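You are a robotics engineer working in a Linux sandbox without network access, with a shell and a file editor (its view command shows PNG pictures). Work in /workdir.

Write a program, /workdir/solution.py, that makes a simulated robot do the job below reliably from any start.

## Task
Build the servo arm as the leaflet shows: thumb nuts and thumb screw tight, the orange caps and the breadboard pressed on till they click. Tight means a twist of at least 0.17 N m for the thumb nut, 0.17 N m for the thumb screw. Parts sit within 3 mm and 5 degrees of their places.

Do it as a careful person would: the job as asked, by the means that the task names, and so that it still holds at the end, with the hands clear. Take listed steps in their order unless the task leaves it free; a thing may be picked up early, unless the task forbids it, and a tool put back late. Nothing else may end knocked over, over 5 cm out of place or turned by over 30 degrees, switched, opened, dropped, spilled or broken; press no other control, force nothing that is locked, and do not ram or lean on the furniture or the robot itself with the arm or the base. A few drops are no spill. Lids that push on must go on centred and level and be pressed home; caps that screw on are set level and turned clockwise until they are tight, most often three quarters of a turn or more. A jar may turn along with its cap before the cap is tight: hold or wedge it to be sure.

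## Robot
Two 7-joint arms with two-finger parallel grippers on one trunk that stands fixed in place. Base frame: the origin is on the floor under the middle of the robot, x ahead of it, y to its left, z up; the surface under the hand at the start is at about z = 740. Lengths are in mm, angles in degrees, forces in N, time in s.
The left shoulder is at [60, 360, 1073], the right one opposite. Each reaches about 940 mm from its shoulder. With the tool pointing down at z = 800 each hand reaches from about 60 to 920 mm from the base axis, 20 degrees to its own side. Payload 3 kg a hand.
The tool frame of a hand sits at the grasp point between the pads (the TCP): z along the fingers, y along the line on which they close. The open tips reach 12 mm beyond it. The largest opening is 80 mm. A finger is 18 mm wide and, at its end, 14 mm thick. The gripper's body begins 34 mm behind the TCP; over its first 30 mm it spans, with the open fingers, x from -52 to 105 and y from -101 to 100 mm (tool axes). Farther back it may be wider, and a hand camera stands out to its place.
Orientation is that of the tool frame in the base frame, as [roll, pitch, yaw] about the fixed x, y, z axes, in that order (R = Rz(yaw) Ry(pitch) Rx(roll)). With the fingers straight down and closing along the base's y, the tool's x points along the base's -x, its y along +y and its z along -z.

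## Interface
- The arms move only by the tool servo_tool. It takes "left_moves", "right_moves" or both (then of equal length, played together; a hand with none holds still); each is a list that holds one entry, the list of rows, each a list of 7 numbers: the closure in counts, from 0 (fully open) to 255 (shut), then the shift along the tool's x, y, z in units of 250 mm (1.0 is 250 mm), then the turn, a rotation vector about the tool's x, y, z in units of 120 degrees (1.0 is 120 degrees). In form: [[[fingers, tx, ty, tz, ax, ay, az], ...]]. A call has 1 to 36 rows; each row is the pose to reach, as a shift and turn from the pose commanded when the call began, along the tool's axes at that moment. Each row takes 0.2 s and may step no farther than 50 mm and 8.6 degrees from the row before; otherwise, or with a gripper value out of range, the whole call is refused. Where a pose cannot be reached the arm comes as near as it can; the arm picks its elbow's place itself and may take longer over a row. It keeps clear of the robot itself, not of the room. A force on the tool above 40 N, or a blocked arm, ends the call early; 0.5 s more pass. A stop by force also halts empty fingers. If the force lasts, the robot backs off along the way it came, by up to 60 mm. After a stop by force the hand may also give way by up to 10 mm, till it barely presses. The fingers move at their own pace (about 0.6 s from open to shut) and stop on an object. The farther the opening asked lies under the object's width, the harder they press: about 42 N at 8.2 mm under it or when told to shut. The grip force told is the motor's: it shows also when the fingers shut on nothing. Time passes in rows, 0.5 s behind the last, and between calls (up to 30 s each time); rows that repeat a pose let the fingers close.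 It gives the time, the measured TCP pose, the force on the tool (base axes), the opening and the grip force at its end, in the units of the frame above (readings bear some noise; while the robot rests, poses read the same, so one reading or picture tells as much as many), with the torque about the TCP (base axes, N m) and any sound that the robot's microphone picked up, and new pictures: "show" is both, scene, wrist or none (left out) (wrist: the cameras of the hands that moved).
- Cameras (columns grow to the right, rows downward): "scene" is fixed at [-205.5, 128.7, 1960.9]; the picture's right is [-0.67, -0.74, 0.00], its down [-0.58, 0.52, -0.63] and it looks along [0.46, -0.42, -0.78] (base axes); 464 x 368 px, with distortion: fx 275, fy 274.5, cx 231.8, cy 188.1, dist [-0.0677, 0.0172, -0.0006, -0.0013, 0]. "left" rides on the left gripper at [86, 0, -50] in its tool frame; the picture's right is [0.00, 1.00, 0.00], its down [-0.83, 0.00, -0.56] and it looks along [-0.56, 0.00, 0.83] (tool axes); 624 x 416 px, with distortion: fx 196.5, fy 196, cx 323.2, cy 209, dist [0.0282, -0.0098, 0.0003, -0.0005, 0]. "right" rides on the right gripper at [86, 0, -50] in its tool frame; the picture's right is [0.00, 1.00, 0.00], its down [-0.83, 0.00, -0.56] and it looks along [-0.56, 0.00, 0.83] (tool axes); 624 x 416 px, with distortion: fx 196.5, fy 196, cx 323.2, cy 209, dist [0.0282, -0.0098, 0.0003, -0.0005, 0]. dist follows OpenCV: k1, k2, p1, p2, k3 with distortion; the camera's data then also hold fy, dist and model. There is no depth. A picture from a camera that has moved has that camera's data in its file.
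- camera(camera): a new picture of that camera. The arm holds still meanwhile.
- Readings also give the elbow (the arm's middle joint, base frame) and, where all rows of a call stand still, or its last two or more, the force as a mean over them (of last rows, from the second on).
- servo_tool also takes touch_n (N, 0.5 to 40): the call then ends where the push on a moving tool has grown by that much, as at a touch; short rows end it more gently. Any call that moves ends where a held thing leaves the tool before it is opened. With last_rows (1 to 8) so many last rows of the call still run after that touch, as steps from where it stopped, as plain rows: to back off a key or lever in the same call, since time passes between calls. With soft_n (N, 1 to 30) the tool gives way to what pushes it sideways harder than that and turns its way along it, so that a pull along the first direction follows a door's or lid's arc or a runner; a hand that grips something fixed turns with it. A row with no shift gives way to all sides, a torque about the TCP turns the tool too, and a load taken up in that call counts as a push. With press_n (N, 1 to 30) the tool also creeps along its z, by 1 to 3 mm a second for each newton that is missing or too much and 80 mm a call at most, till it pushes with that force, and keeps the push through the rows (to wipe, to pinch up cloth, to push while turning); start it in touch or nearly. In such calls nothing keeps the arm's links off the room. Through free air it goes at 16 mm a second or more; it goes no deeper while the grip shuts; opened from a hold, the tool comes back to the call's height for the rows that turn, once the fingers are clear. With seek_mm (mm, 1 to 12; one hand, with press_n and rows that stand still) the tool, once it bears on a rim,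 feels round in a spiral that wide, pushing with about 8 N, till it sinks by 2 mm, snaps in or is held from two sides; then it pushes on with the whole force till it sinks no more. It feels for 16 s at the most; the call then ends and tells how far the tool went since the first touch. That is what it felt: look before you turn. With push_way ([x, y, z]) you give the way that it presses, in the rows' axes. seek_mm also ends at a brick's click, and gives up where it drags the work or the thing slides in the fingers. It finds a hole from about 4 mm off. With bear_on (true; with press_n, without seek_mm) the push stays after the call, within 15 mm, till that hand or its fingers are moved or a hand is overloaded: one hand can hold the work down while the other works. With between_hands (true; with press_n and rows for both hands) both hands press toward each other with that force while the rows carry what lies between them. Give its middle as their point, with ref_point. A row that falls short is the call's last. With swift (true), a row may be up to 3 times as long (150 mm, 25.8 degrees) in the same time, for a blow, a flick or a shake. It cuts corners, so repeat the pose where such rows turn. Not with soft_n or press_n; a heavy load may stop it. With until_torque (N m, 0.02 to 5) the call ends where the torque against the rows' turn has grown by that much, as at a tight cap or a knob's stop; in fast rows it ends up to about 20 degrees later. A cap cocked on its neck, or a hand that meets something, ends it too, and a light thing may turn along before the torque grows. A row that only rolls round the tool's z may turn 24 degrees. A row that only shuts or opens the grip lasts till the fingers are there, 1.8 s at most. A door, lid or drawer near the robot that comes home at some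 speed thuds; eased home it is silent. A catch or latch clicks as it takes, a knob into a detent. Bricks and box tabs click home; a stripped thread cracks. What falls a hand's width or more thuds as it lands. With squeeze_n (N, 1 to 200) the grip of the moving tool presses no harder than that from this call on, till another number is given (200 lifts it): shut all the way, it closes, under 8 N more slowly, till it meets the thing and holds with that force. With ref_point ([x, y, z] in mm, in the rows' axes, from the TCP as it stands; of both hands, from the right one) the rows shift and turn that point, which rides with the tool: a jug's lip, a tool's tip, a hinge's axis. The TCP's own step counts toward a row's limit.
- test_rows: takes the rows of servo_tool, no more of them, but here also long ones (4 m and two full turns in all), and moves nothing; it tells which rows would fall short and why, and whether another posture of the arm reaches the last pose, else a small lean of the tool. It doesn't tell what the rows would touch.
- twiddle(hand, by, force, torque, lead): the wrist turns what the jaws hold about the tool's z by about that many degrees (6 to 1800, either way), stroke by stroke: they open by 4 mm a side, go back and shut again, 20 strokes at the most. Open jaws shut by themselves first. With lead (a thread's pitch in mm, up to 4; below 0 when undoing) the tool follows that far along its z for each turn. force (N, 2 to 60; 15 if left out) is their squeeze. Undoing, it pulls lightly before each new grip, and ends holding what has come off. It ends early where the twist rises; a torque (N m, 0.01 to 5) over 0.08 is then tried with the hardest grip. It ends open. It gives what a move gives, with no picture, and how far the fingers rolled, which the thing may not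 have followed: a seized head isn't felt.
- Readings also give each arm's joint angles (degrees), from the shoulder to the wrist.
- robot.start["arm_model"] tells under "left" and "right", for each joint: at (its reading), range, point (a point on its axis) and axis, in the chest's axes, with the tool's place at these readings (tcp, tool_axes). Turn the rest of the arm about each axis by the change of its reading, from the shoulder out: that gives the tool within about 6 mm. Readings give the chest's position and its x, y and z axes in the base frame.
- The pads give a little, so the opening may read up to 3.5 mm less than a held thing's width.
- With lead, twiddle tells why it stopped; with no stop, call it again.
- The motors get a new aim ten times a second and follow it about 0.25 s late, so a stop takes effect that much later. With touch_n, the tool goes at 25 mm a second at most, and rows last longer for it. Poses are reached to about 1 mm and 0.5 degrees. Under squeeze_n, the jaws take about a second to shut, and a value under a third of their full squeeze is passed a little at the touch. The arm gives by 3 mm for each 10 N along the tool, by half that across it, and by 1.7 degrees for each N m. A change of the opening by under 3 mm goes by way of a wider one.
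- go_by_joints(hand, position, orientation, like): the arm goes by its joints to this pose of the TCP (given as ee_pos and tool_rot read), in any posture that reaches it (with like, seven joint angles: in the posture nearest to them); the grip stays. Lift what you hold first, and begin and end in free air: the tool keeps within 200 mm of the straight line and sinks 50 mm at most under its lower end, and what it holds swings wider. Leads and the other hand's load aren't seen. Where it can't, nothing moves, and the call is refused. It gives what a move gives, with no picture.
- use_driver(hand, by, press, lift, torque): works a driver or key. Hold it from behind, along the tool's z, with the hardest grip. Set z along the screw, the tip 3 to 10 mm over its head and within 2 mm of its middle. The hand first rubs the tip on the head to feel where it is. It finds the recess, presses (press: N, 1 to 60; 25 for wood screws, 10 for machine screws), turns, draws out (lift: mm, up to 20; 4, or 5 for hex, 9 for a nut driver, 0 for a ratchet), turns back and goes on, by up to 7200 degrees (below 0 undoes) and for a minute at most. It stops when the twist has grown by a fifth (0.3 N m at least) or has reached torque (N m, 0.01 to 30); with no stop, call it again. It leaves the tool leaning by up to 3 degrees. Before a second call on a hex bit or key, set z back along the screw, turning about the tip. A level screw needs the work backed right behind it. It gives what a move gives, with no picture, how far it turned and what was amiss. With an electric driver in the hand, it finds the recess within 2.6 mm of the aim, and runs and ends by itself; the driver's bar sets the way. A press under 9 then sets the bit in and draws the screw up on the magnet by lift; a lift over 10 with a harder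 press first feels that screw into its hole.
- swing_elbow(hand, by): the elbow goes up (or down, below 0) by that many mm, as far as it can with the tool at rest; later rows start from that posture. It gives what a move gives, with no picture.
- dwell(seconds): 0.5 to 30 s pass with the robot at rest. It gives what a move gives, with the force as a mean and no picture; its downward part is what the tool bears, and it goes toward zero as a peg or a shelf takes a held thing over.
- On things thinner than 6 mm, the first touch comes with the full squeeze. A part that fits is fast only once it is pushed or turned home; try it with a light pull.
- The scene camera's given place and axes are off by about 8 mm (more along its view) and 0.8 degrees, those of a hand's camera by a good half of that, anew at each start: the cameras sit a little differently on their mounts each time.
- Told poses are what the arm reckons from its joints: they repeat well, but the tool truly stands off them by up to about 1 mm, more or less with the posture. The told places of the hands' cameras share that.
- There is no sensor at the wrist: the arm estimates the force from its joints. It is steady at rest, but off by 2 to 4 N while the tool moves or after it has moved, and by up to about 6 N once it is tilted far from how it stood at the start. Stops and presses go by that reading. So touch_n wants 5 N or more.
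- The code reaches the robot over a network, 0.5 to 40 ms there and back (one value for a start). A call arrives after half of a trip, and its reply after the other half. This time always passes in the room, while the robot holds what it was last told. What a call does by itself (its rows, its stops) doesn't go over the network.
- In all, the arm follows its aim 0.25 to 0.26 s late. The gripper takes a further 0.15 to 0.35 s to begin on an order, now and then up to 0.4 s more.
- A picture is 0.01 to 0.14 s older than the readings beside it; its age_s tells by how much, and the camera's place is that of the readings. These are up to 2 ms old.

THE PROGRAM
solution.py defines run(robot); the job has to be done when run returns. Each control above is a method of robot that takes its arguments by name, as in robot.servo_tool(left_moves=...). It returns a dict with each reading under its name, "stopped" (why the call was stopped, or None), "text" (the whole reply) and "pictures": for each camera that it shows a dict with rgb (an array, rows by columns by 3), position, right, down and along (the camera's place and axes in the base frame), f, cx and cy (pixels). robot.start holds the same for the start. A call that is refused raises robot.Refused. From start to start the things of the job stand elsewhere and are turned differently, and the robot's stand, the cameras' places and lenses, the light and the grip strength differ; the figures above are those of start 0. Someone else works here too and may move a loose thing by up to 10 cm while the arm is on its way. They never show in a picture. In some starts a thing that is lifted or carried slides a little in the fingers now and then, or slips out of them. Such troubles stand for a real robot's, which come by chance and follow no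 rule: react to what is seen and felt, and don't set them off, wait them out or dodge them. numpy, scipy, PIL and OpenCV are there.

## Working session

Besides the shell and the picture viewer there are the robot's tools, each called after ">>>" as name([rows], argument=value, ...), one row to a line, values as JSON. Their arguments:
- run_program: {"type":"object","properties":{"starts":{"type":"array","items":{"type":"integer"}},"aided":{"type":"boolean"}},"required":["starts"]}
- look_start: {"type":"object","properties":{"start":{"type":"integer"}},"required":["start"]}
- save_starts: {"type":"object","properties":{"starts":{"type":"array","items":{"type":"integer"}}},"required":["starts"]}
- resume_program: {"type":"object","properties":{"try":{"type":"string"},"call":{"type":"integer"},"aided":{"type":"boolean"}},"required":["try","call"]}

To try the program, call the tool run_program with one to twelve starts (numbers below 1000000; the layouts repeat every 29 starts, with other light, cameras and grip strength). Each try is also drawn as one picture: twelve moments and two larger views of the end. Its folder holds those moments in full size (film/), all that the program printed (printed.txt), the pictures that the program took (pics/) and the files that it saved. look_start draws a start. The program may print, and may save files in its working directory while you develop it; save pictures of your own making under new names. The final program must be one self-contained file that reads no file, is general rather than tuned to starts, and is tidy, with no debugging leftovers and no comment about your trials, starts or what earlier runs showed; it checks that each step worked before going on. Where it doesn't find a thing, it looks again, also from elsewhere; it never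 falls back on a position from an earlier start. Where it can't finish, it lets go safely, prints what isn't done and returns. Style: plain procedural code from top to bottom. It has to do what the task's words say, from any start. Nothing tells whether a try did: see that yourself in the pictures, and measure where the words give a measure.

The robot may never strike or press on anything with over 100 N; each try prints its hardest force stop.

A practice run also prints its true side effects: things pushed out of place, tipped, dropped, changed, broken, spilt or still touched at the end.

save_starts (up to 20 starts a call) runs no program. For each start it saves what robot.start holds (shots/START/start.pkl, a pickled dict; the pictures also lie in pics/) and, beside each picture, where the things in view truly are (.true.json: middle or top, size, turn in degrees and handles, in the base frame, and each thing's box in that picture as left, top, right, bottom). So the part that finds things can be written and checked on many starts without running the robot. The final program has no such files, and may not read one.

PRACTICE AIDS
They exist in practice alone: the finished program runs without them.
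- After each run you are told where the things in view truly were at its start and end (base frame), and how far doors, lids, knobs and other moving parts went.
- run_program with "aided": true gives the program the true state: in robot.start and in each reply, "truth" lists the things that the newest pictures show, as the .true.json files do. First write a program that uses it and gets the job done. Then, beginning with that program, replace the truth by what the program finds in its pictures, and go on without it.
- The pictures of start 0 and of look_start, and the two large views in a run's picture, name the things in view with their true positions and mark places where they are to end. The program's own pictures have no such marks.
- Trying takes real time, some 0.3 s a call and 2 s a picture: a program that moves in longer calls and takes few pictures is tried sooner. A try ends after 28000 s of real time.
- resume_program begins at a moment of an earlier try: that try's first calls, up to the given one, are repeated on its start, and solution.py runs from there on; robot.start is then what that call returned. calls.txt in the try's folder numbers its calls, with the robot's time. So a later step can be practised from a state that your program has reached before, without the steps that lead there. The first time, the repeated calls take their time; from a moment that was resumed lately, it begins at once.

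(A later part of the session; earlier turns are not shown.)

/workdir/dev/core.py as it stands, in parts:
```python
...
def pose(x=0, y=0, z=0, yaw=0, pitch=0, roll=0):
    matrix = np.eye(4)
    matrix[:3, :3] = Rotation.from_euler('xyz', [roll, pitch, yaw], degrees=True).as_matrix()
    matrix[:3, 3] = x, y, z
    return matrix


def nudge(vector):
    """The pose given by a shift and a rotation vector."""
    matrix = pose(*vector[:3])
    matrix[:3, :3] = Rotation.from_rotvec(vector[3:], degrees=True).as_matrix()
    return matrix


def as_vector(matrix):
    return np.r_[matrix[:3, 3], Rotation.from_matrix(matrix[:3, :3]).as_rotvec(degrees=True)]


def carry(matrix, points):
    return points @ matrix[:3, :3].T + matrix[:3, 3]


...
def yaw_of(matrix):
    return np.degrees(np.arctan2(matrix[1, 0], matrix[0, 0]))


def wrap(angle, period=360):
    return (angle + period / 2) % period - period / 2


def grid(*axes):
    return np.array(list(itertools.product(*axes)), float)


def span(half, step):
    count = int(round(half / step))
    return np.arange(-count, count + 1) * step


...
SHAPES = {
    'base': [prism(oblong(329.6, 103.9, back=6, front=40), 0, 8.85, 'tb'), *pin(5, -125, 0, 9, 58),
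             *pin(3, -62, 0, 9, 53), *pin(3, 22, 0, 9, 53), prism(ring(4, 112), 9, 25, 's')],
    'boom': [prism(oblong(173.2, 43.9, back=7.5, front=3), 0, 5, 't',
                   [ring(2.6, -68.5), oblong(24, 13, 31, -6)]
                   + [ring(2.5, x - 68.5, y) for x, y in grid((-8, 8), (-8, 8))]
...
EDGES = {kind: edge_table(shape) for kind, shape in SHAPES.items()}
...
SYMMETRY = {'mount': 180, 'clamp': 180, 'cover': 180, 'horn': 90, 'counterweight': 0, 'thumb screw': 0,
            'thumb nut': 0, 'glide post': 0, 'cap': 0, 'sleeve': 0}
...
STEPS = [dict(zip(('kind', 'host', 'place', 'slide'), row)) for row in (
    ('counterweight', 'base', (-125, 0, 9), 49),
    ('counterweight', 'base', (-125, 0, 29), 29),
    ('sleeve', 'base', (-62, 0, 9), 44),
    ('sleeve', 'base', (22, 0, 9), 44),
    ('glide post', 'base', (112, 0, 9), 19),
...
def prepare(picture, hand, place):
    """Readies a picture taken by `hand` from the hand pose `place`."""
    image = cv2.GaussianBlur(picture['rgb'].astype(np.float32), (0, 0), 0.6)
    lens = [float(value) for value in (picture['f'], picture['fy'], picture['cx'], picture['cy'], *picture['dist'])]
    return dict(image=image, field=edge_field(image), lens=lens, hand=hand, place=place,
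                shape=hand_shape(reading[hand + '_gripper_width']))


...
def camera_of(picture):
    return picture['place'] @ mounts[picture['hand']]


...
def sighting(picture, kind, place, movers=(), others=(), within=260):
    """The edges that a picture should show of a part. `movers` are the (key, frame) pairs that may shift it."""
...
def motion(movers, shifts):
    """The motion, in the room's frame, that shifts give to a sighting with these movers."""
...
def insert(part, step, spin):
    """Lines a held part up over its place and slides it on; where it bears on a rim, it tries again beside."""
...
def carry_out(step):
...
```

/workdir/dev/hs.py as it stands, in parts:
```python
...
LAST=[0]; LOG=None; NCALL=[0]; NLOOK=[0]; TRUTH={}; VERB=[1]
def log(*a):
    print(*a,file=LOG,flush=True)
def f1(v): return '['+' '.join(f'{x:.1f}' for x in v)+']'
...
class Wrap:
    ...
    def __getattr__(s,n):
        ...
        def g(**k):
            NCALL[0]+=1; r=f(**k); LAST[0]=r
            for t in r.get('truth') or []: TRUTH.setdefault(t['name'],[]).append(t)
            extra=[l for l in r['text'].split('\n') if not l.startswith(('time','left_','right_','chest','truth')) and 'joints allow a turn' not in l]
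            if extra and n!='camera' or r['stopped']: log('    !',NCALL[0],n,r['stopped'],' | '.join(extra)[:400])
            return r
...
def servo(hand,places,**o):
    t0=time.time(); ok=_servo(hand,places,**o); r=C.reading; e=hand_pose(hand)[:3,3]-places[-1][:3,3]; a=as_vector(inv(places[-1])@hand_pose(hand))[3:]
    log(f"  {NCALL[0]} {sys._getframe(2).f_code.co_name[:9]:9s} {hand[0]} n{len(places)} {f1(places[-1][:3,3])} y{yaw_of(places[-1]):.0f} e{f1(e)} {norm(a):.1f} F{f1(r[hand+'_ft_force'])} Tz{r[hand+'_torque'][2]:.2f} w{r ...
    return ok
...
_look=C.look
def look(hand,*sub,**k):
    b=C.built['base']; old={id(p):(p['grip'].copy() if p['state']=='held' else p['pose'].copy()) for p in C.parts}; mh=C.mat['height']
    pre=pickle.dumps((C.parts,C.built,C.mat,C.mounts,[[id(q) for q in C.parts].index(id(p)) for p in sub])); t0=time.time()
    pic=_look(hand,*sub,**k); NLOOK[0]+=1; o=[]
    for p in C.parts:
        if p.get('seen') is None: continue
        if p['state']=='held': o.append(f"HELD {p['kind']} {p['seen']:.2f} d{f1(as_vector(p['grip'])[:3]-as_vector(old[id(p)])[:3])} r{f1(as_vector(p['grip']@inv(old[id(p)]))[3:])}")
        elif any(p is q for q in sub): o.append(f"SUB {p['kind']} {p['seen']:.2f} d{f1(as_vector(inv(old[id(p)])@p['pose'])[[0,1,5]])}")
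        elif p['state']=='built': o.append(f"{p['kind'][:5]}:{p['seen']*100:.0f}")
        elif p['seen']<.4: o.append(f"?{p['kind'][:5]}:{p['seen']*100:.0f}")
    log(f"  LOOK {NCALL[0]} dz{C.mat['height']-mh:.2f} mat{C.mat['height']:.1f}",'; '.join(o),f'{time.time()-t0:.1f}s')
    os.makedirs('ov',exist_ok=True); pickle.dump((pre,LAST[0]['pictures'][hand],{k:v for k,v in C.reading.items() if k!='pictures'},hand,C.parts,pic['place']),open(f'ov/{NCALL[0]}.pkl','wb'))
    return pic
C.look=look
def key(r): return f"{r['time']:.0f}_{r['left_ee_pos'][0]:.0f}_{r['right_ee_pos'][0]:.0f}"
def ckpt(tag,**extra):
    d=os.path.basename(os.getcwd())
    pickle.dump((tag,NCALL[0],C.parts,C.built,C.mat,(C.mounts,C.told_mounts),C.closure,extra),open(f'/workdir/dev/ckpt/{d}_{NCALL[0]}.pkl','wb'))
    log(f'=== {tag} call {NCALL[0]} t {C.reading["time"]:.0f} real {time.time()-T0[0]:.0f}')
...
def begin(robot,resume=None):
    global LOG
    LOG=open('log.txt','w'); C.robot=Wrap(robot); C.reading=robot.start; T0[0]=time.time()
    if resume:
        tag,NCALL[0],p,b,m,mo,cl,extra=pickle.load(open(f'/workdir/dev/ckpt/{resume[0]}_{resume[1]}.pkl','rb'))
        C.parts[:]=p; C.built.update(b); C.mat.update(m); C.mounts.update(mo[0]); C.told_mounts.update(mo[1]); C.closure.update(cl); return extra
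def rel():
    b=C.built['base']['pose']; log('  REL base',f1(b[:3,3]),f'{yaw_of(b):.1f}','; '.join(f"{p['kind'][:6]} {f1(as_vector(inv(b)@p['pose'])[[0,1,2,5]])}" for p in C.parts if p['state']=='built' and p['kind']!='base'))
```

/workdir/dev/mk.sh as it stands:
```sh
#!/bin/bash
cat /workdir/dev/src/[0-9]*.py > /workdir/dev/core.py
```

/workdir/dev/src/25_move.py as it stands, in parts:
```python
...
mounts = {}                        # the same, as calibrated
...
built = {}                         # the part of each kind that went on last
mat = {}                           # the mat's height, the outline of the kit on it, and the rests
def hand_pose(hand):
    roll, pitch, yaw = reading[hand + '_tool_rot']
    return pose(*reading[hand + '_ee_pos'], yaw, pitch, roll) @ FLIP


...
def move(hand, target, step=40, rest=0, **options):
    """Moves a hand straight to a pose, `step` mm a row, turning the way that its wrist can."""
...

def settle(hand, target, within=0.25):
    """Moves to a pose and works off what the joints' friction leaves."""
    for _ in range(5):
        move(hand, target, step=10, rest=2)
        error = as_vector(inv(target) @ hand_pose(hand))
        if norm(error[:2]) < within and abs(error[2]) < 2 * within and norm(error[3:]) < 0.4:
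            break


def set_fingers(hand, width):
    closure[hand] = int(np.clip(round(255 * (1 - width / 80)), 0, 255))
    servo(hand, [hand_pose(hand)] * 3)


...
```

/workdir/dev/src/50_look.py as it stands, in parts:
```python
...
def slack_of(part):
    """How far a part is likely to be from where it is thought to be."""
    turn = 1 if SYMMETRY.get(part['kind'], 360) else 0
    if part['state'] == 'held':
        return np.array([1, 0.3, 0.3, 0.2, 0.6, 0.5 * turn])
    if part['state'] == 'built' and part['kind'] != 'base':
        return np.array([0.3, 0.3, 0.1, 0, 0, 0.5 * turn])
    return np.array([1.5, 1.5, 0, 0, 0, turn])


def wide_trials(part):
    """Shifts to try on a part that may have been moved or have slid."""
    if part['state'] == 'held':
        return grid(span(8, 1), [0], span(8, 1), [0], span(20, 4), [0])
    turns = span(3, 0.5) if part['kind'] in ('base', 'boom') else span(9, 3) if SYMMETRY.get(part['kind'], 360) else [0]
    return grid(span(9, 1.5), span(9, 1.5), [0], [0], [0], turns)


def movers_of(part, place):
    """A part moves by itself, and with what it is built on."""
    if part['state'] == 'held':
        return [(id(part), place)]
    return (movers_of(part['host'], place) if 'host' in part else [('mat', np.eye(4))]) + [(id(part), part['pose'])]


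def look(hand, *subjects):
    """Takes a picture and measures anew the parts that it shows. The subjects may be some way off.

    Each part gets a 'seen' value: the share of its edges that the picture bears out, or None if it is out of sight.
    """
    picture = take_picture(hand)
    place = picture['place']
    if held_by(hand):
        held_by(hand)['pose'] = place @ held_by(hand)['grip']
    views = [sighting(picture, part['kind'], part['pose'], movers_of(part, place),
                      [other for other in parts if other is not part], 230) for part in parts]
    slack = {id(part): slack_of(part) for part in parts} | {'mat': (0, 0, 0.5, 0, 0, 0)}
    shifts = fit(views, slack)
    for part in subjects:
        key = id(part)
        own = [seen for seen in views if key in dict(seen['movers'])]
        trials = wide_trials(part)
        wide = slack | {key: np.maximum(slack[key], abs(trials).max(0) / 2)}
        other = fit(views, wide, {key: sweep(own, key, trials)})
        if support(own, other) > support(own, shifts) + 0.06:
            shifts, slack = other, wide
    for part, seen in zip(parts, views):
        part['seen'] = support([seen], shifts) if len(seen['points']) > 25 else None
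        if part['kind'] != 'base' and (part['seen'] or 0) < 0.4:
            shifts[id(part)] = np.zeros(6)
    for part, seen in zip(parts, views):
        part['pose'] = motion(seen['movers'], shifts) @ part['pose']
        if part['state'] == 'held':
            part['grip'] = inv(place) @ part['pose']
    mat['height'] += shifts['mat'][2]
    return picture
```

```bash
cd /workdir; python - <<'E'
import re
p='dev/src/50_look.py'; s=open(p).read()
s=s.replace("return np.array([1, 0.3, 0.3, 0.2, 0.6, 0.5 * turn])","return np.array([0.3, 0.3, 0.3, 0.1, 0.1, 0.3 * turn])")
s=s.replace("return grid(span(8, 1), [0], span(8, 1), [0], span(20, 4), [0])","return grid([0], [0], span(12, 0.5), [0], span(20, 4), [0])")
s=s.replace('''def look(hand''','''def line_of_sight(picture, part):
    """A frame with x along the camera's view of a part, and how poorly the part's size tells its distance."""
    points = EDGES[part['kind']][:, :3]
    middle = carry(part['pose'], points.mean(0))
    x, y, z = middle - camera_of(picture)[:3, 3]
    frame = pose(*middle, *np.degrees([np.arctan2(y, x), np.arctan2(-z, np.hypot(x, y))]))
    return frame, (0.15 * norm([x, y, z]) / norm(points[:, :2].std(0)), 0, 0, 0, 0, 0)


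def look(hand''')
s=s.replace('''    views = [sighting(picture, part['kind'], part['pose'], movers_of(part, place),
                      [other for other in parts if other is not part], 230) for part in parts]
    slack = {id(part): slack_of(part) for part in parts} | {'mat': (0, 0, 0.5, 0, 0, 0)}
''','''    views, slack = [], {'mat': (0, 0, 0.5, 0, 0, 0)}
    for part in parts:
        frame, slack['size', id(part)] = line_of_sight(picture, part)
        slack[id(part)] = slack_of(part)
        views.append(sighting(picture, part['kind'], part['pose'], [(('size', id(part)), frame)] + movers_of(part, place),
                              [other for other in parts if other is not part], 230))
''')
s=s.replace("part['pose'] = motion(seen['movers'], shifts) @ part['pose']","part['pose'] = motion(seen['movers'][1:], shifts) @ part['pose']")
open(p,'w').write(s)
p='dev/src/25_move.py'; s=open(p).read()
a=s.index('def settle'); b=s.index('def set_fingers')
s=s[:a]+'''def settle(hand, target, within=0.35):
    """Moves to a pose and works off what the joints' friction leaves."""
    move(hand, target, step=10, rest=1)
    for _ in range(4):
        error = as_vector(inv(hand_pose(hand)) @ target)
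        if norm(error[:2]) < within and abs(error[2]) < 0.8 and norm(error[3:]) < 0.6:
            break
        servo(hand, [hand_pose(hand) @ nudge(0.7 * error)])


'''+s[b:]
open(p,'w').write(s)
p='dev/hs.py'; s=open(p).read()
s=s.replace('''    log(f"  LOOK {NCALL[0]}''','''    o+=truth_err([p for p in C.parts if p['state']=='held' or any(p is q for q in sub)])
    log(f"  LOOK {NCALL[0]}''')
s=s.replace('''def key(r)''','''NAMES={'base':'arm base','mount':'servo mount','clamp':'servo clamp','cap':' cap','sleeve':'sleeve','horn':'horn','boom':'boom','cover':'cover'}
def truth_of(p,T=None):
    T=T if T is not None else (LAST[0].get('truth') or [])
    P=np.vstack([np.c_[q['outline'],np.full(len(q['outline']),z)] for q in SHAPES[p['kind']] for z in (q['low'],q['high'])]); c=carry(p['pose'],(P.min(0)+P.max(0))/2)
    c_=[t for t in T if NAMES.get(p['kind'],p['kind']) in t['name']]
    if not c_: return None
    t=min(c_,key=lambda t:norm(c-t['centre'])); per=SYMMETRY.get(p['kind'],360)
    return t,c-t['centre'],(wrap(yaw_of(p['pose'])-t['yaw'],min(per,180)) if per else 0)
def truth_err(ps):
    o=[]
    for p in ps:
        r=truth_of(p)
        if r: o.append(f"T-{p['kind'][:5]}{f1(r[1])}{r[2]:.0f}"+(f" tilt{r[0]['tilt']}" if r[0].get('tilt') else ''))
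    return o
def key(r)''')
s=s.replace("if extra and n!='camera' or r['stopped']: log('    !',NCALL[0],n,r['stopped'],' | '.join(extra)[:400])","if extra and n!='camera': log('    !',NCALL[0],n,' | '.join(extra).replace('the force on the tool changed by as much as was asked; the commanded pose now lies on the row\\'s line, as far along as the tool got','TOUCH')[:500])")
open(p,'w').write(s)
E
bash dev/mk.sh
cat > dev/relook.py <<'E'
"""re-run look offline on saved ov pickles"""
import sys; sys.path.insert(0,'/workdir/dev')
import hs; from hs import *
hs.LOG=sys.stdout
def relook(run,n):
    pre,pic,rd,hand,parts,place=pickle.load(open(f'/workdir/runs/{run}/ov/{n}.pkl','rb'))
    P,B,M,MO,sub=pickle.loads(pre); C.parts[:]=P; C.built.clear(); C.built.update(B); C.mat.update(M); C.mounts.update(MO); C.reading=rd
    LAST[0]=dict(rd,pictures={hand:pic}); NCALL[0]=int(n)
    C.take_picture=lambda h: prepare(pic,h,place)
    os.chdir('/tmp'); return C.look(hand,*[P[k] for k in sub])
if __name__=='__main__':
    for n in sys.argv[2:]: relook(sys.argv[1],n)
E
python dev/relook.py 012_start0 $(ls runs/012_start0/ov | sed 's/.pkl//' | sort -n | head -13)
```

```text
  LOOK 30 dz-0.18 mat748.6 SUB base 0.90 d[0.1 -1.3 -0.0]; T-base[-1.1 -0.1 -0.4]-0 0.2s
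  LOOK 38 dz0.49 mat749.1 SUB base 0.92 d[-0.6 0.3 -0.3]; T-base[-0.7 0.6 0.3]-0 0.2s
  LOOK 43 dz-0.02 mat749.0 base:80; SUB counterweight 0.88 d[1.1 -0.1 -0.0]; T-count[1.4 -0.2 0.5]0 0.2s
  LOOK 51 dz-0.21 mat748.8 SUB base 0.77 d[0.3 1.1 0.3]; HELD counterweight 0.69 d[-0.1 -0.1 -0.0] r[-0.0 0.0 -0.0]; T-base[1.4 -0.1 0.0]-0; T-count[1.3 -0.4 0.8]0 0.3s
  LOOK 53 dz0.02 mat748.8 SUB base 0.75 d[0.0 -0.3 0.1]; HELD counterweight 0.63 d[-0.0 -0.0 0.0] r[-0.0 0.0 -0.0]; T-base[1.1 -0.1 0.0]-0; T-count[1.8 0.7 0.4]0 0.3s
  LOOK 63 dz-0.08 mat748.7 SUB base 0.80 d[-0.3 0.8 -0.3]; count:85; T-base[1.0 0.1 -0.1]0 0.2s
  LOOK 67 dz-0.56 mat748.1 base:76; SUB counterweight 0.93 d[-1.1 0.3 0.0]; count:86; T-count[0.2 0.0 -0.4]0 0.1s
  LOOK 74 dz0.25 mat748.4 SUB base 0.91 d[-0.0 0.7 0.0]; HELD counterweight 0.74 d[-0.3 -0.1 1.5] r[-0.0 0.6 0.0]; count:86; T-base[0.9 0.5 -0.4]0; T-count[-0.2 0.9 1.1]0 0.3s
  LOOK 76 dz0.15 mat748.6 SUB base 0.90 d[0.5 -0.1 -0.1]; HELD counterweight 0.69 d[0.0 -0.1 0.1] r[0.0 -0.0 0.0]; count:76; T-base[0.7 0.0 -0.2]0; T-count[1.0 0.4 -0.4]0 0.3s
  LOOK 86 dz-0.32 mat748.3 SUB base 0.91 d[-0.2 -0.1 -0.1]; count:83; count:66; T-base[0.6 0.2 -0.5]0 0.3s
  LOOK 89 dz0.60 mat748.8 SUB sleeve 0.89 d[0.1 -0.1 -0.0]; T-sleev[1.5 -0.4 -0.2]0 0.2s
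  LOOK 98 dz-0.15 mat748.7 SUB base 0.91 d[0.3 0.6 0.0]; count:85; HELD sleeve 0.64 d[-0.0 -0.1 -0.0] r[-0.0 0.0 -0.0]; T-base[1.3 -0.2 -0.1]0; T-sleev[2.5 -1.0 -0.3]0 0.3s
  LOOK 100 dz-0.01 mat748.7 SUB base 0.90 d[0.2 0.0 0.0]; count:76; HELD sleeve 0.65 d[-0.0 -0.0 0.0] r[0.0 -0.0 -0.0]; T-base[1.3 -0.5 -0.1]0; T-sleev[3.3 -4.3 -2.2]0 0.3s
```

```bash
cd /workdir; cat > dev/go.sh <<'E'
#!/bin/bash
# go.sh RUN CALL KEND : write a resume stub
bash /workdir/dev/mk.sh
cat > /workdir/solution.py <<EOF
import sys
sys.path.insert(0,'/workdir/dev')
from hs import *
def run(robot):
    k0=begin(robot,('$1',$2))['k']
    for k in range(k0,$3):
        C.carry_out(STEPS[k]); ckpt(STEPS[k]['kind'],k=k+1); rel()
EOF
E
chmod +x dev/go.sh; dev/go.sh 012_start0 86 8
```

```text
(no output)
```

>>> resume_program(try="012_start0", call=86, aided=true)

```text
start 0: the program crashed; ended at 556 s after 371 calls; force stops 0; side effects: ak clamp is still touched; picture: runs/014_start0/film.png
truly, at the start (base frame, mm): fibreboard arm base middle [790.0, -25.0, 778.0], turned -90.0 degrees; counterweight middle [762.0, 201.0, 759.0], turned -90.0 degrees; spacer sleeve middle [620.0, 197.0, 761.0], turned -90.0 degrees; counterweight middle [848.0, 205.0, 759.0], turned -90.0 degrees; spacer sleeve middle [688.0, 250.0, 761.0], turned -90.0 degrees; black servo mount middle [690.0, 60.0, 759.0], turned -90.0 degrees; pan servo middle [689.0, 175.0, 771.0], turned -98.0 degrees; silver servo clamp middle [690.0, -80.0, 761.0], turned -90.0 degrees; glide post middle [765.0, 267.0, 775.0], turned -90.0 degrees; servo horn middle [620.0, -183.0, 757.0], turned -70.0 degrees; arm boom middle [620.0, -44.0, 772.0], turned -90.0 degrees; claw servo middle [687.0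, -185.0, 764.0], turned -80.0 degrees; left claw finger middle [828.0, -270.0, 756.0], turned -90.0 degrees; right claw finger middle [767.0, -270.0, 756.0], turned -90.0 degrees; claw cover middle [695.0, -303.0, 759.0], turned -90.0 degrees; thumb nut middle [618.0, 90.0, 756.0], turned -90.0 degrees
truly, at the end (base frame, mm): fibreboard arm base middle [771.0, -20.0, 778.0], turned -91.0 degrees; counterweight middle [773.0, 105.0, 768.0], turned -90.0 degrees; spacer sleeve middle [771.0, 42.0, 770.0], turned -109.0 degrees; counterweight middle [773.0, 105.0, 788.0], turned -105.0 degrees; spacer sleeve middle [770.0, -42.0, 770.0], turned -106.0 degrees; black servo mount middle [772.0, 0.0, 784.0], turned -91.0 degrees; pan servo middle [772.0, 0.0, 783.0], turned -91.0 degrees; silver servo clamp middle [770.0, -3.0, 806.0], turned -91.0 degrees; glide post middle [770.0, -133.0, 784.0], turned -105.0 degrees; servo horn middle [620.0, -183.0, 757.0], turned -70.0 degrees; arm boom middle [620.0, -44.0, 772.0], turned -90.0 degrees; claw servo middle [687.0, -185.0, 764.0], turned -80.0 degrees; left claw finger middle [828.0, -270.0, 756.0], turned -90.0 degrees; claw cover middle [695.0, -303.0, 759.0], turned -90.0 degrees; thumb nut middle [618.0, 90.0, 756.0], turned -90.0 degrees; thumb nut middle [622.0, 146.0, 756.0], turned -90.0 degrees
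Traceback (most recent call last):
  File "solution.py", line 7, in run
    C.carry_out(STEPS[k]); ckpt(STEPS[k]['kind'],k=k+1); rel()
    ~~~~~~~~~~~^^^^^^^^^^
  File "/workdir/dev/core.py", line 1035, in carry_out
    raise Trouble('cannot seat the ' + part['kind'])
core.Trouble: cannot seat the clamp
```

```bash
cd /workdir; grep -E 'LOOK|===|REL|!' runs/014_start0/log.txt | cut -c1-250 | head -90
```

```text
  LOOK 89 dz0.58 mat748.8 SUB sleeve 0.87 d[-0.1 -0.3 -0.0]; T-sleev[1.4 -0.6 -0.3]0 1.4s
  LOOK 96 dz0.09 mat748.9 SUB base 0.93 d[0.5 0.6 0.0]; count:86; HELD sleeve 0.73 d[-0.7 -0.1 -0.0] r[0.0 1.8 -0.0]; T-base[1.2 -0.4 0.1]0; T-sleev[2.0 -1.2 0.0]0 tilt1 1.6s
  LOOK 98 dz-0.40 mat748.5 SUB base 0.90 d[-0.5 0.2 -0.0]; count:80; HELD sleeve 0.70 d[-0.0 -0.0 -0.0] r[0.0 -0.0 -0.0]; T-base[1.4 0.1 -0.3]0; T-sleev[1.9 -0.7 -0.8]0 tilt2 1.6s
  LOOK 102 dz0.15 mat748.6 SUB base 0.90 d[0.1 -0.1 -0.0]; count:80; HELD sleeve 0.78 d[-0.0 -0.0 -0.0] r[0.0 -0.0 -0.0]; T-base[1.3 -0.0 -0.1]0; T-sleev[2.5 -0.6 -0.7]0 tilt1 1.4s
  LOOK 110 dz-0.04 mat748.6 SUB base 0.91 d[0.1 -0.2 0.0]; count:84; HELD sleeve 0.78 d[0.0 -0.0 0.0] r[0.0 -0.0 -0.0]; T-base[1.2 -0.1 -0.2]0; T-sleev[1.4 -1.2 -0.5]0 tilt2 1.4s
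  LOOK 118 dz0.08 mat748.7 SUB base 0.93 d[0.2 0.1 -0.0]; count:77; HELD sleeve 0.77 d[0.0 -0.0 0.0] r[0.0 -0.0 -0.0]; T-base[1.2 -0.3 -0.1]0; T-sleev[1.6 -1.3 -0.2]0 tilt2 1.4s
  LOOK 122 dz-0.14 mat748.5 SUB base 0.91 d[-0.1 -0.1 0.0]; count:82; HELD sleeve 0.80 d[-0.0 0.0 0.0] r[0.0 -0.0 -0.0]; T-base[1.1 -0.2 -0.2]0; T-sleev[1.4 -0.4 -0.7]0 tilt1 1.5s
  LOOK 126 dz0.07 mat748.6 SUB base 0.91 d[-0.0 0.3 -0.0]; count:76; HELD sleeve 0.78 d[1.0 0.0 -0.2] r[-0.0 -2.7 -0.0]; T-base[1.4 -0.2 -0.2]0; T-sleev[2.6 -1.3 -0.8]0 tilt2 1.4s
  LOOK 130 dz-0.01 mat748.6 SUB base 0.93 d[0.1 -0.2 0.0]; count:80; HELD sleeve 0.75 d[0.0 0.0 0.0] r[-0.0 0.0 -0.0]; T-base[1.2 -0.3 -0.2]0; T-sleev[1.9 -1.5 -1.4]0 tilt1 1.7s
  LOOK 136 dz-0.27 mat748.3 SUB base 0.91 d[-0.1 0.1 -0.0]; count:85; HELD sleeve 0.73 d[0.0 0.0 0.0] r[-0.0 0.0 -0.0]; T-base[1.3 -0.2 -0.4]0; T-sleev[2.3 -1.3 -1.3]0 tilt1 1.3s
  LOOK 141 dz0.13 mat748.5 SUB base 0.92 d[-0.0 0.0 -0.0]; count:83; HELD sleeve 0.73 d[0.0 0.0 0.0] r[-0.0 0.0 -0.0]; T-base[1.4 -0.2 -0.3]0; T-sleev[2.0 -1.3 -0.6]0 tilt1 1.7s
  LOOK 149 dz0.25 mat748.7 SUB base 0.92 d[-0.0 0.2 0.0]; count:84; HELD sleeve 0.73 d[-0.0 0.0 -0.0] r[-0.0 0.0 -0.0]; T-base[1.5 -0.2 -0.1]0; T-sleev[2.0 -1.0 -0.7]0 tilt1 1.5s
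  LOOK 155 dz0.10 mat748.8 SUB base 0.89 d[0.0 -0.1 -0.0]; count:81; HELD sleeve 0.73 d[-0.0 -0.0 -0.0] r[-0.0 0.0 -0.0]; T-base[1.5 -0.2 0.0]0; T-sleev[2.4 -0.9 -0.2]0 tilt1 1.4s
  LOOK 160 dz-0.09 mat748.7 SUB base 0.91 d[-0.1 -0.2 0.0]; count:88; HELD sleeve 0.72 d[0.0 -0.0 -0.0] r[-0.0 0.0 -0.0]; T-base[1.2 -0.1 -0.0]0; T-sleev[2.1 -1.4 -0.6]0 tilt2 1.5s
  LOOK 167 dz0.09 mat748.8 SUB base 0.91 d[0.2 0.1 -0.0]; count:85; HELD sleeve 0.75 d[0.0 -0.0 -0.0] r[-0.0 0.0 -0.0]; T-base[1.3 -0.3 0.0]0; T-sleev[2.1 -1.6 -0.7]0 tilt1 1.5s
  LOOK 171 dz-0.07 mat748.8 SUB base 0.93 d[0.0 -0.0 0.0]; count:85; HELD sleeve 0.75 d[0.0 0.0 -0.0] r[-0.0 0.0 -0.0]; T-base[1.3 -0.4 -0.0]0; T-sleev[1.8 -1.1 -0.9]0 tilt1 1.5s
  LOOK 177 dz-0.28 mat748.5 SUB base 0.88 d[-0.2 0.1 -0.0]; count:84; sleev:71; T-base[1.3 -0.2 -0.3]0 1.4s
=== sleeve call 177 t 234 real 203
  REL base [772.3 -20.2 748.7] -90.7 counte [-125.4 0.6 29.0 -0.0]; counte [-124.7 0.1 9.0 -0.0]; sleeve [-62.2 0.2 9.0 -0.0]
  LOOK 181 dz-0.08 mat748.4 SUB sleeve 0.91 d[-0.5 0.3 0.0]; T-sleev[1.1 -0.2 -0.7]0 1.5s
  LOOK 188 dz-0.41 mat748.0 SUB base 0.86 d[-0.5 -0.5 -0.0]; count:78; count:72; sleev:83; HELD sleeve 0.82 d[-0.6 -0.1 1.3] r[0.0 1.6 0.0]; T-base[0.8 0.2 -0.8]0; T-sleev[0.9 0.2 -0.7]0 1.9s
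  LOOK 190 dz0.39 mat748.4 SUB base 0.90 d[-0.0 0.3 0.0]; count:56; count:60; sleev:76; HELD sleeve 0.82 d[-0.0 -0.0 -0.0] r[0.0 0.0 -0.0]; T-base[1.1 0.2 -0.4]0; T-sleev[1.3 0.3 -0.5]0 tilt2 1.5s
  LOOK 194 dz-0.01 mat748.4 SUB base 0.89 d[0.2 -0.1 -0.0]; count:56; count:61; sleev:82; HELD sleeve 0.80 d[-0.0 -0.0 -0.0] r[0.0 -0.0 -0.0]; T-base[1.1 0.1 -0.4]0; T-sleev[0.8 -0.2 -0.2]0 tilt2 1.4s
  LOOK 199 dz-0.12 mat748.3 SUB base 0.91 d[-0.2 0.0 -0.0]; count:57; count:63; sleev:77; HELD sleeve 0.83 d[0.0 -0.0 0.0] r[0.0 0.0 -0.0]; T-base[1.1 0.3 -0.5]0; T-sleev[1.0 0.6 -0.3]0 tilt2 1.5s
  LOOK 203 dz0.12 mat748.4 SUB base 0.92 d[0.2 -0.1 0.0]; count:63; sleev:76; HELD sleeve 0.83 d[0.0 0.0 0.0] r[0.0 -0.0 -0.0]; T-base[1.1 0.1 -0.4]0; T-sleev[1.0 0.1 0.1]0 tilt2 1.7s
  LOOK 207 dz0.27 mat748.6 SUB base 0.87 d[-0.1 -0.2 -0.0]; count:67; sleev:81; HELD sleeve 0.81 d[0.0 -0.0 0.0] r[-0.0 0.0 0.0]; T-base[0.9 0.2 -0.1]0; T-sleev[1.3 0.5 0.0]0 tilt1 1.6s
  LOOK 215 dz-0.27 mat748.4 SUB base 0.85 d[0.2 0.3 0.1]; count:52; count:59; sleev:81; HELD sleeve 0.83 d[0.0 0.0 -0.0] r[0.0 0.0 0.0]; T-base[1.2 0.0 -0.4]0; T-sleev[1.0 0.1 -0.4]0 tilt2 1.6s
  LOOK 225 dz-0.11 mat748.3 SUB base 0.84 d[-0.0 -0.2 -0.0]; count:55; sleev:77; sleev:85; T-base[1.0 0.1 -0.5]0 1.3s
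=== sleeve call 225 t 289 real 296
  REL base [772.0 -19.9 748.5] -90.6 counte [-125.5 0.7 29.0 -0.0]; counte [-124.5 0.4 9.0 -0.0]; sleeve [-62.3 0.1 9.0 -0.0]; sleeve [21.9 0.1 9.0 -0.0]
  LOOK 228 dz0.14 mat748.4 SUB glide post 0.86 d[-0.4 -0.3 -0.0]; T-glide[1.4 -0.6 -0.1]0 1.3s
  LOOK 239 dz0.13 mat748.5 SUB glide post 0.86 d[1.2 1.0 0.0]; T-glide[1.2 -0.0 -0.1]0 1.2s
  LOOK 244 dz0.20 mat748.7 base:89; count:76; count:45; ?thumb:19; SUB glide post 0.84 d[-2.6 1.5 0.0]; T-glide[-1.4 1.4 0.1]0 1.2s
  LOOK 252 dz0.02 mat748.8 SUB base 0.80 d[-0.0 -0.4 -0.1]; ?boom:24; ?claw :34; HELD glide post 0.74 d[0.1 -0.1 0.2] r[-0.0 0.0 0.0]; sleev:88; T-base[-0.6 0.8 -0.0]0; T-glide[-0.4 1.1 0.3]0 tilt1 1.6s
  LOOK 254 dz0.14 mat748.9 SUB base 0.80 d[-0.1 -0.4 0.0]; HELD glide post 0.70 d[0.1 -0.1 0.1] r[-0.0 0.0 0.0]; sleev:88; T-base[-1.0 0.9 0.1]0; T-glide[-0.1 1.6 0.3]0 tilt1 1.4s
  LOOK 264 dz-0.12 mat748.8 SUB base 0.83 d[0.3 -0.2 0.0]; ?claw :37; glide:81; sleev:84; T-base[-1.2 0.6 -0.0]0 1.6s
=== glide post call 264 t 345 real 373
  REL base [769.8 -19.4 749.0] -90.5 counte [-125.5 0.6 29.0 -0.0]; counte [-124.3 0.4 9.0 -0.0]; glide  [112.1 0.0 9.0 -0.0]; sleeve [-62.3 0.1 9.0 -0.0]; sleeve [22.0 0.1 9.0 0.0]
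  LOOK 269 dz0.29 mat749.1 base:44; SUB mount 0.83 d[-0.6 -1.2 -0.3]; count:24; count:15; ?pan s:8; sleev:57; T-mount[1.8 -0.1 0.6]-0 1.5s
  LOOK 276 dz-0.22 mat748.8 SUB base 0.95 d[1.2 0.9 -0.6]; HELD mount 0.83 d[0.3 -0.1 0.3] r[0.0 -0.0 0.0]; count:87; sleev:77; T-base[1.6 -0.5 0.1]0; T-mount[2.0 -0.1 -0.4]-0 tilt1 1.6s
  LOOK 278 dz-0.24 mat748.6 SUB base 0.97 d[-0.3 -0.0 -0.0]; HELD mount 0.84 d[0.1 0.0 0.0] r[0.0 -0.0 -0.0]; count:92; sleev:79; T-base[1.6 -0.2 -0.2]0; T-mount[2.1 -0.6 -0.7]0 tilt1 1.4s
  LOOK 282 dz-0.03 mat748.6 SUB base 0.96 d[0.3 0.1 0.0]; HELD mount 0.84 d[0.1 0.0 -0.0] r[0.0 -0.0 -0.0]; count:89; sleev:81; T-base[1.7 -0.4 -0.2]0; T-mount[2.2 -1.0 -0.6]0 1.5s
  LOOK 286 dz0.04 mat748.6 SUB base 0.97 d[0.0 0.1 0.0]; HELD mount 0.84 d[0.0 -0.0 -0.0] r[0.0 -0.0 -0.0]; count:90; sleev:83; T-base[1.8 -0.5 -0.2]0; T-mount[2.2 -0.4 -0.1]0 tilt1 1.4s
  LOOK 292 dz0.11 mat748.7 SUB base 0.97 d[-0.2 0.1 -0.0]; HELD mount 0.84 d[0.0 -0.0 -0.0] r[0.0 -0.0 -0.0]; count:89; sleev:83; T-base[1.8 -0.3 -0.1]0; T-mount[2.1 -0.2 -0.3]0 tilt1 1.6s
  LOOK 300 dz-0.14 mat748.6 SUB base 0.96 d[-0.2 -0.3 0.0]; HELD mount 0.83 d[0.0 -0.0 -0.0] r[0.0 -0.0 -0.0]; count:90; sleev:77; T-base[1.5 -0.1 -0.2]0; T-mount[1.5 -0.6 -0.1]0 tilt1 1.7s
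  LOOK 308 dz0.13 mat748.7 SUB base 0.96 d[0.3 -0.2 -0.0]; HELD mount 0.83 d[0.0 -0.0 0.0] r[0.0 -0.1 -0.0]; count:91; sleev:81; T-base[1.4 -0.4 -0.1]0; T-mount[1.5 -0.7 0.0]-0 tilt1 1.5s
  LOOK 314 dz0.10 mat748.8 SUB base 0.93 d[0.2 -0.1 0.0]; mount:93; count:90; T-base[1.3 -0.6 0.0]0 1.7s
=== mount call 314 t 402 real 470
  REL base [772.3 -20.6 749.0] -90.7 mount [-20.0 0.6 33.0 0.1]; counte [-125.4 0.7 29.0 -0.0]; counte [-124.3 0.4 9.0 -0.0]; glide  [112.1 0.0 9.0 -0.0]; sleeve [-62.5 0.4 9.0 -0.0]; sleeve [22.0 0.1 9.0 0.0]
  LOOK 317 dz-0.08 mat748.7 base:91; count:82; count:74; SUB pan servo 0.78 d[1.2 2.4 0.0]; T-pan s[2.3 -0.9 -0.3]-0 1.6s
  LOOK 326 dz-0.36 mat748.4 SUB base 0.96 d[0.1 0.4 0.1]; mount:87; count:85; HELD pan servo 0.53 d[0.4 -0.2 0.4] r[-0.0 -0.0 0.2]; T-base[1.8 -0.3 -0.4]0; T-pan s[2.2 -0.1 -0.4]0 tilt2 2.0s
  LOOK 328 dz0.08 mat748.4 SUB base 0.96 d[0.2 -0.1 -0.0]; mount:89; count:90; HELD pan servo 0.66 d[0.1 0.0 0.1] r[-0.0 0.0 0.1]; T-base[1.7 -0.5 -0.3]0; T-pan s[2.3 -1.0 -0.4]1 tilt2 1.5s
  LOOK 336 dz0.13 mat748.6 SUB base 0.96 d[0.0 -0.0 0.0]; mount:90; count:91; HELD pan servo 0.60 d[0.0 0.0 0.0] r[-0.0 0.0 0.1]; T-base[1.7 -0.5 -0.2]0; T-pan s[2.5 -0.5 0.0]0 tilt2 1.4s
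  LOOK 343 dz-0.07 mat748.5 SUB base 0.96 d[-0.0 0.0 0.0]; mount:90; count:89; HELD pan servo 0.58 d[0.0 -0.0 0.0] r[-0.0 0.0 0.1]; T-base[1.7 -0.4 -0.3]0; T-pan s[2.5 -0.6 -0.1]0 tilt2 1.4s
  LOOK 349 dz-0.06 mat748.5 SUB base 0.96 d[0.0 0.2 0.0]; mount:90; count:88; HELD pan servo 0.58 d[0.0 -0.0 -0.0] r[-0.0 0.0 0.0]; T-base[1.8 -0.4 -0.3]0; T-pan s[2.5 -1.1 0.1]0 tilt1 1.5s
  LOOK 356 dz0.08 mat748.5 SUB base 0.96 d[-0.2 -0.2 -0.0]; mount:89; count:88; HELD pan servo 0.63 d[0.0 0.0 -0.0] r[-0.0 0.0 0.0]; T-base[1.6 -0.3 -0.2]0; T-pan s[2.4 -0.5 -0.6]0 tilt2 1.5s
  LOOK 363 dz-0.14 mat748.4 SUB base 0.96 d[0.3 0.1 0.1]; mount:91; count:86; HELD pan servo 0.63 d[0.0 -0.0 -0.0] r[-0.0 0.0 0.0]; T-base[1.8 -0.6 -0.4]0; T-pan s[2.8 -0.6 -0.1]1 tilt1 1.4s
  LOOK 369 dz0.03 mat748.4 SUB base 0.92 d[-0.2 0.1 -0.0]; mount:91; count:90; pan s:63; T-base[1.8 -0.4 -0.4]0 1.4s
=== pan servo call 369 t 459 real 579
  REL base [772.8 -20.4 748.6] -90.7 mount [-20.3 0.8 32.9 -0.1]; counte [-125.6 0.6 29.0 -0.0]; counte [-124.4 0.3 9.0 -0.0]; pan se [-20.4 1.1 11.8 -0.1]; glide  [112.1 0.0 9.0 -0.0]; sleeve [-62.5 0.4 9.0 -0.0]; sleeve [22.0 0.1 9.0 0.0]
  LOOK 374 dz-0.38 mat748.0 base:44; ?boom:33; SUB clamp 0.96 d[1.0 2.7 0.1]; mount:66; pan s:54; ?horn:39; ?claw :38; glide:20; T-clamp[-1.1 1.0 -1.0]-0 1.4s
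  LOOK 381 dz0.64 mat748.7 SUB base 0.92 d[-0.1 -1.4 -0.7]; ?boom:28; HELD clamp 0.89 d[0.2 -0.1 0.5] r[-0.0 -0.0 0.1]; mount:58; T-base[-1.2 -0.6 -0.1]0; T-clamp[-0.9 0.7 -0.6]0 1.5s
  LOOK 383 dz0.38 mat749.1 SUB base 0.93 d[0.8 -0.2 -0.0]; ?boom:12; HELD clamp 0.91 d[-0.1 0.0 0.1] r[0.0 -0.0 0.0]; mount:60; count:66; T-base[-1.4 -1.3 0.3]0; T-clamp[-1.3 0.8 -0.3]0 1.5s
  LOOK 391 dz-0.11 mat748.9 SUB base 0.93 d[0.1 0.3 0.0]; HELD clamp 0.89 d[-0.1 0.0 0.1] r[0.0 -0.0 -0.0]; mount:52; count:73; T-base[-1.1 -1.5 0.2]0; T-clamp[-1.3 0.6 -0.7]0 1.6s
  LOOK 396 dz0.07 mat749.0 SUB base 0.94 d[0.2 -0.1 0.0]; HELD clamp 0.90 d[-0.1 0.0 0.1] r[0.0 -0.0 -0.0]; mount:57; count:73; T-base[-1.2 -1.7 0.2]0; T-clamp[-1.7 0.1 -0.2]0 1.3s
  LOOK 401 dz0.05 mat749.1 SUB base 0.92 d[0.2 -0.1 0.0]; HELD clamp 0.89 d[-0.0 -0.0 0.0] r[0.0 -0.0 -0.0]; mount:54; count:72; T-base[-1.3 -1.8 0.3]0; T-clamp[-1.6 0.3 -0.1]0 tilt1 1.4s
  LOOK 405 dz-0.10 mat749.0 SUB base 0.92 d[-0.4 0.2 -0.0]; HELD clamp 0.93 d[-0.0 -0.0 0.0] r[-0.0 -0.0 -0.0]; mount:47; count:69; T-base[-1.2 -1.5 0.2]0; T-clamp[-1.4 0.5 -0.1]0 1.4s
    ! 408 servo_tool stopped in row 6 (right hand): TOUCH
  LOOK 410 dz0.12 mat749.1 SUB base 0.92 d[-0.2 0.1 -0.0]; HELD clamp 0.92 d[-0.0 0.0 0.0] r[-0.0 -0.1 -0.0]; mount:47; count:73; T-base[-1.1 -1.3 0.3]0; T-clamp[-1.6 0.4 -0.2]0 tilt1 1.4s
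  LOOK 414 dz-0.07 mat749.0 SUB base 0.94 d[0.1 0.0 0.0]; HELD clamp 0.91 d[-0.0 0.0 0.0] r[-0.0 -0.0 0.0]; mount:53; count:72; T-base[-1.1 -1.3 0.2]0; T-clamp[-1.6 0.9 -0.1]0 1.5s
  LOOK 418 dz0.10 mat749.1 SUB base 0.94 d[0.3 -0.1 0.0]; HELD clamp 0.91 d[-0.0 -0.0 0.0] r[-0.0 -0.0 -0.0]; mount:53; count:68; T-base[-1.2 -1.7 0.3]0; T-clamp[-1.2 0.1 0.3]0 1.5s
  LOOK 422 dz0.05 mat749.2 SUB base 0.93 d[-0.0 0.2 -0.0]; HELD clamp 0.92 d[-0.0 0.0 0.0] r[-0.0 -0.0 -0.0]; mount:56; count:65; T-base[-1.0 -1.6 0.4]0; T-clamp[-0.7 0.8 -0.1]0 tilt1 1.5s
  LOOK 426 dz-0.16 mat749.0 SUB base 0.92 d[-0.3 -0.1 -0.0]; HELD clamp 0.90 d[-0.0 -0.0 -0.0] r[-0.0 -0.0 -0.0]; mount:57; count:72; T-base[-1.1 -1.4 0.2]0; T-clamp[-0.8 0.7 0.4]0 1.5s
    ! 429 servo_tool stopped in row 6 (right hand): TOUCH
  LOOK 431 dz0.01 mat749.0 SUB base 0.93 d[-0.0 -0.1 0.0]; HELD clamp 0.90 d[-0.0 -0.0 0.0] r[-0.0 -0.0 -0.0]; mount:60; count:69; T-base[-1.1 -1.3 0.2]0; T-clamp[-1.2 0.6 -0.1]0 1.4s
    ! 438 servo_tool stopped in row 7 (right hand): TOUCH
  LOOK 440 dz0.08 mat749.1 SUB base 0.93 d[-0.1 -0.0 -0.0]; HELD clamp 0.91 d[0.0 0.0 0.0] r[-0.0 -0.0 -0.0]; mount:60; count:74; T-base[-1.1 -1.3 0.3]0; T-clamp[-1.2 0.6 0.3]0 1.7s
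  LOOK 448 dz-0.03 mat749.1 SUB base 0.91 d[0.1 0.0 0.0]; HELD clamp 0.92 d[-0.0 0.0 -0.0] r[-0.0 -0.0 -0.0]; mount:61; count:68; T-base[-1.1 -1.4 0.3]0; T-clamp[-1.2 0.7 -0.4]0 tilt1 1.5s
  LOOK 453 dz-0.17 mat748.9 SUB base 0.93 d[-0.1 -0.0 0.0]; HELD clamp 0.91 d[0.0 -0.0 0.0] r[-0.0 -0.0 -0.0]; mount:65; count:68; T-base[-1.1 -1.3 0.1]0; T-clamp[-1.3 0.1 0.2]-1 tilt1 1.3s
```

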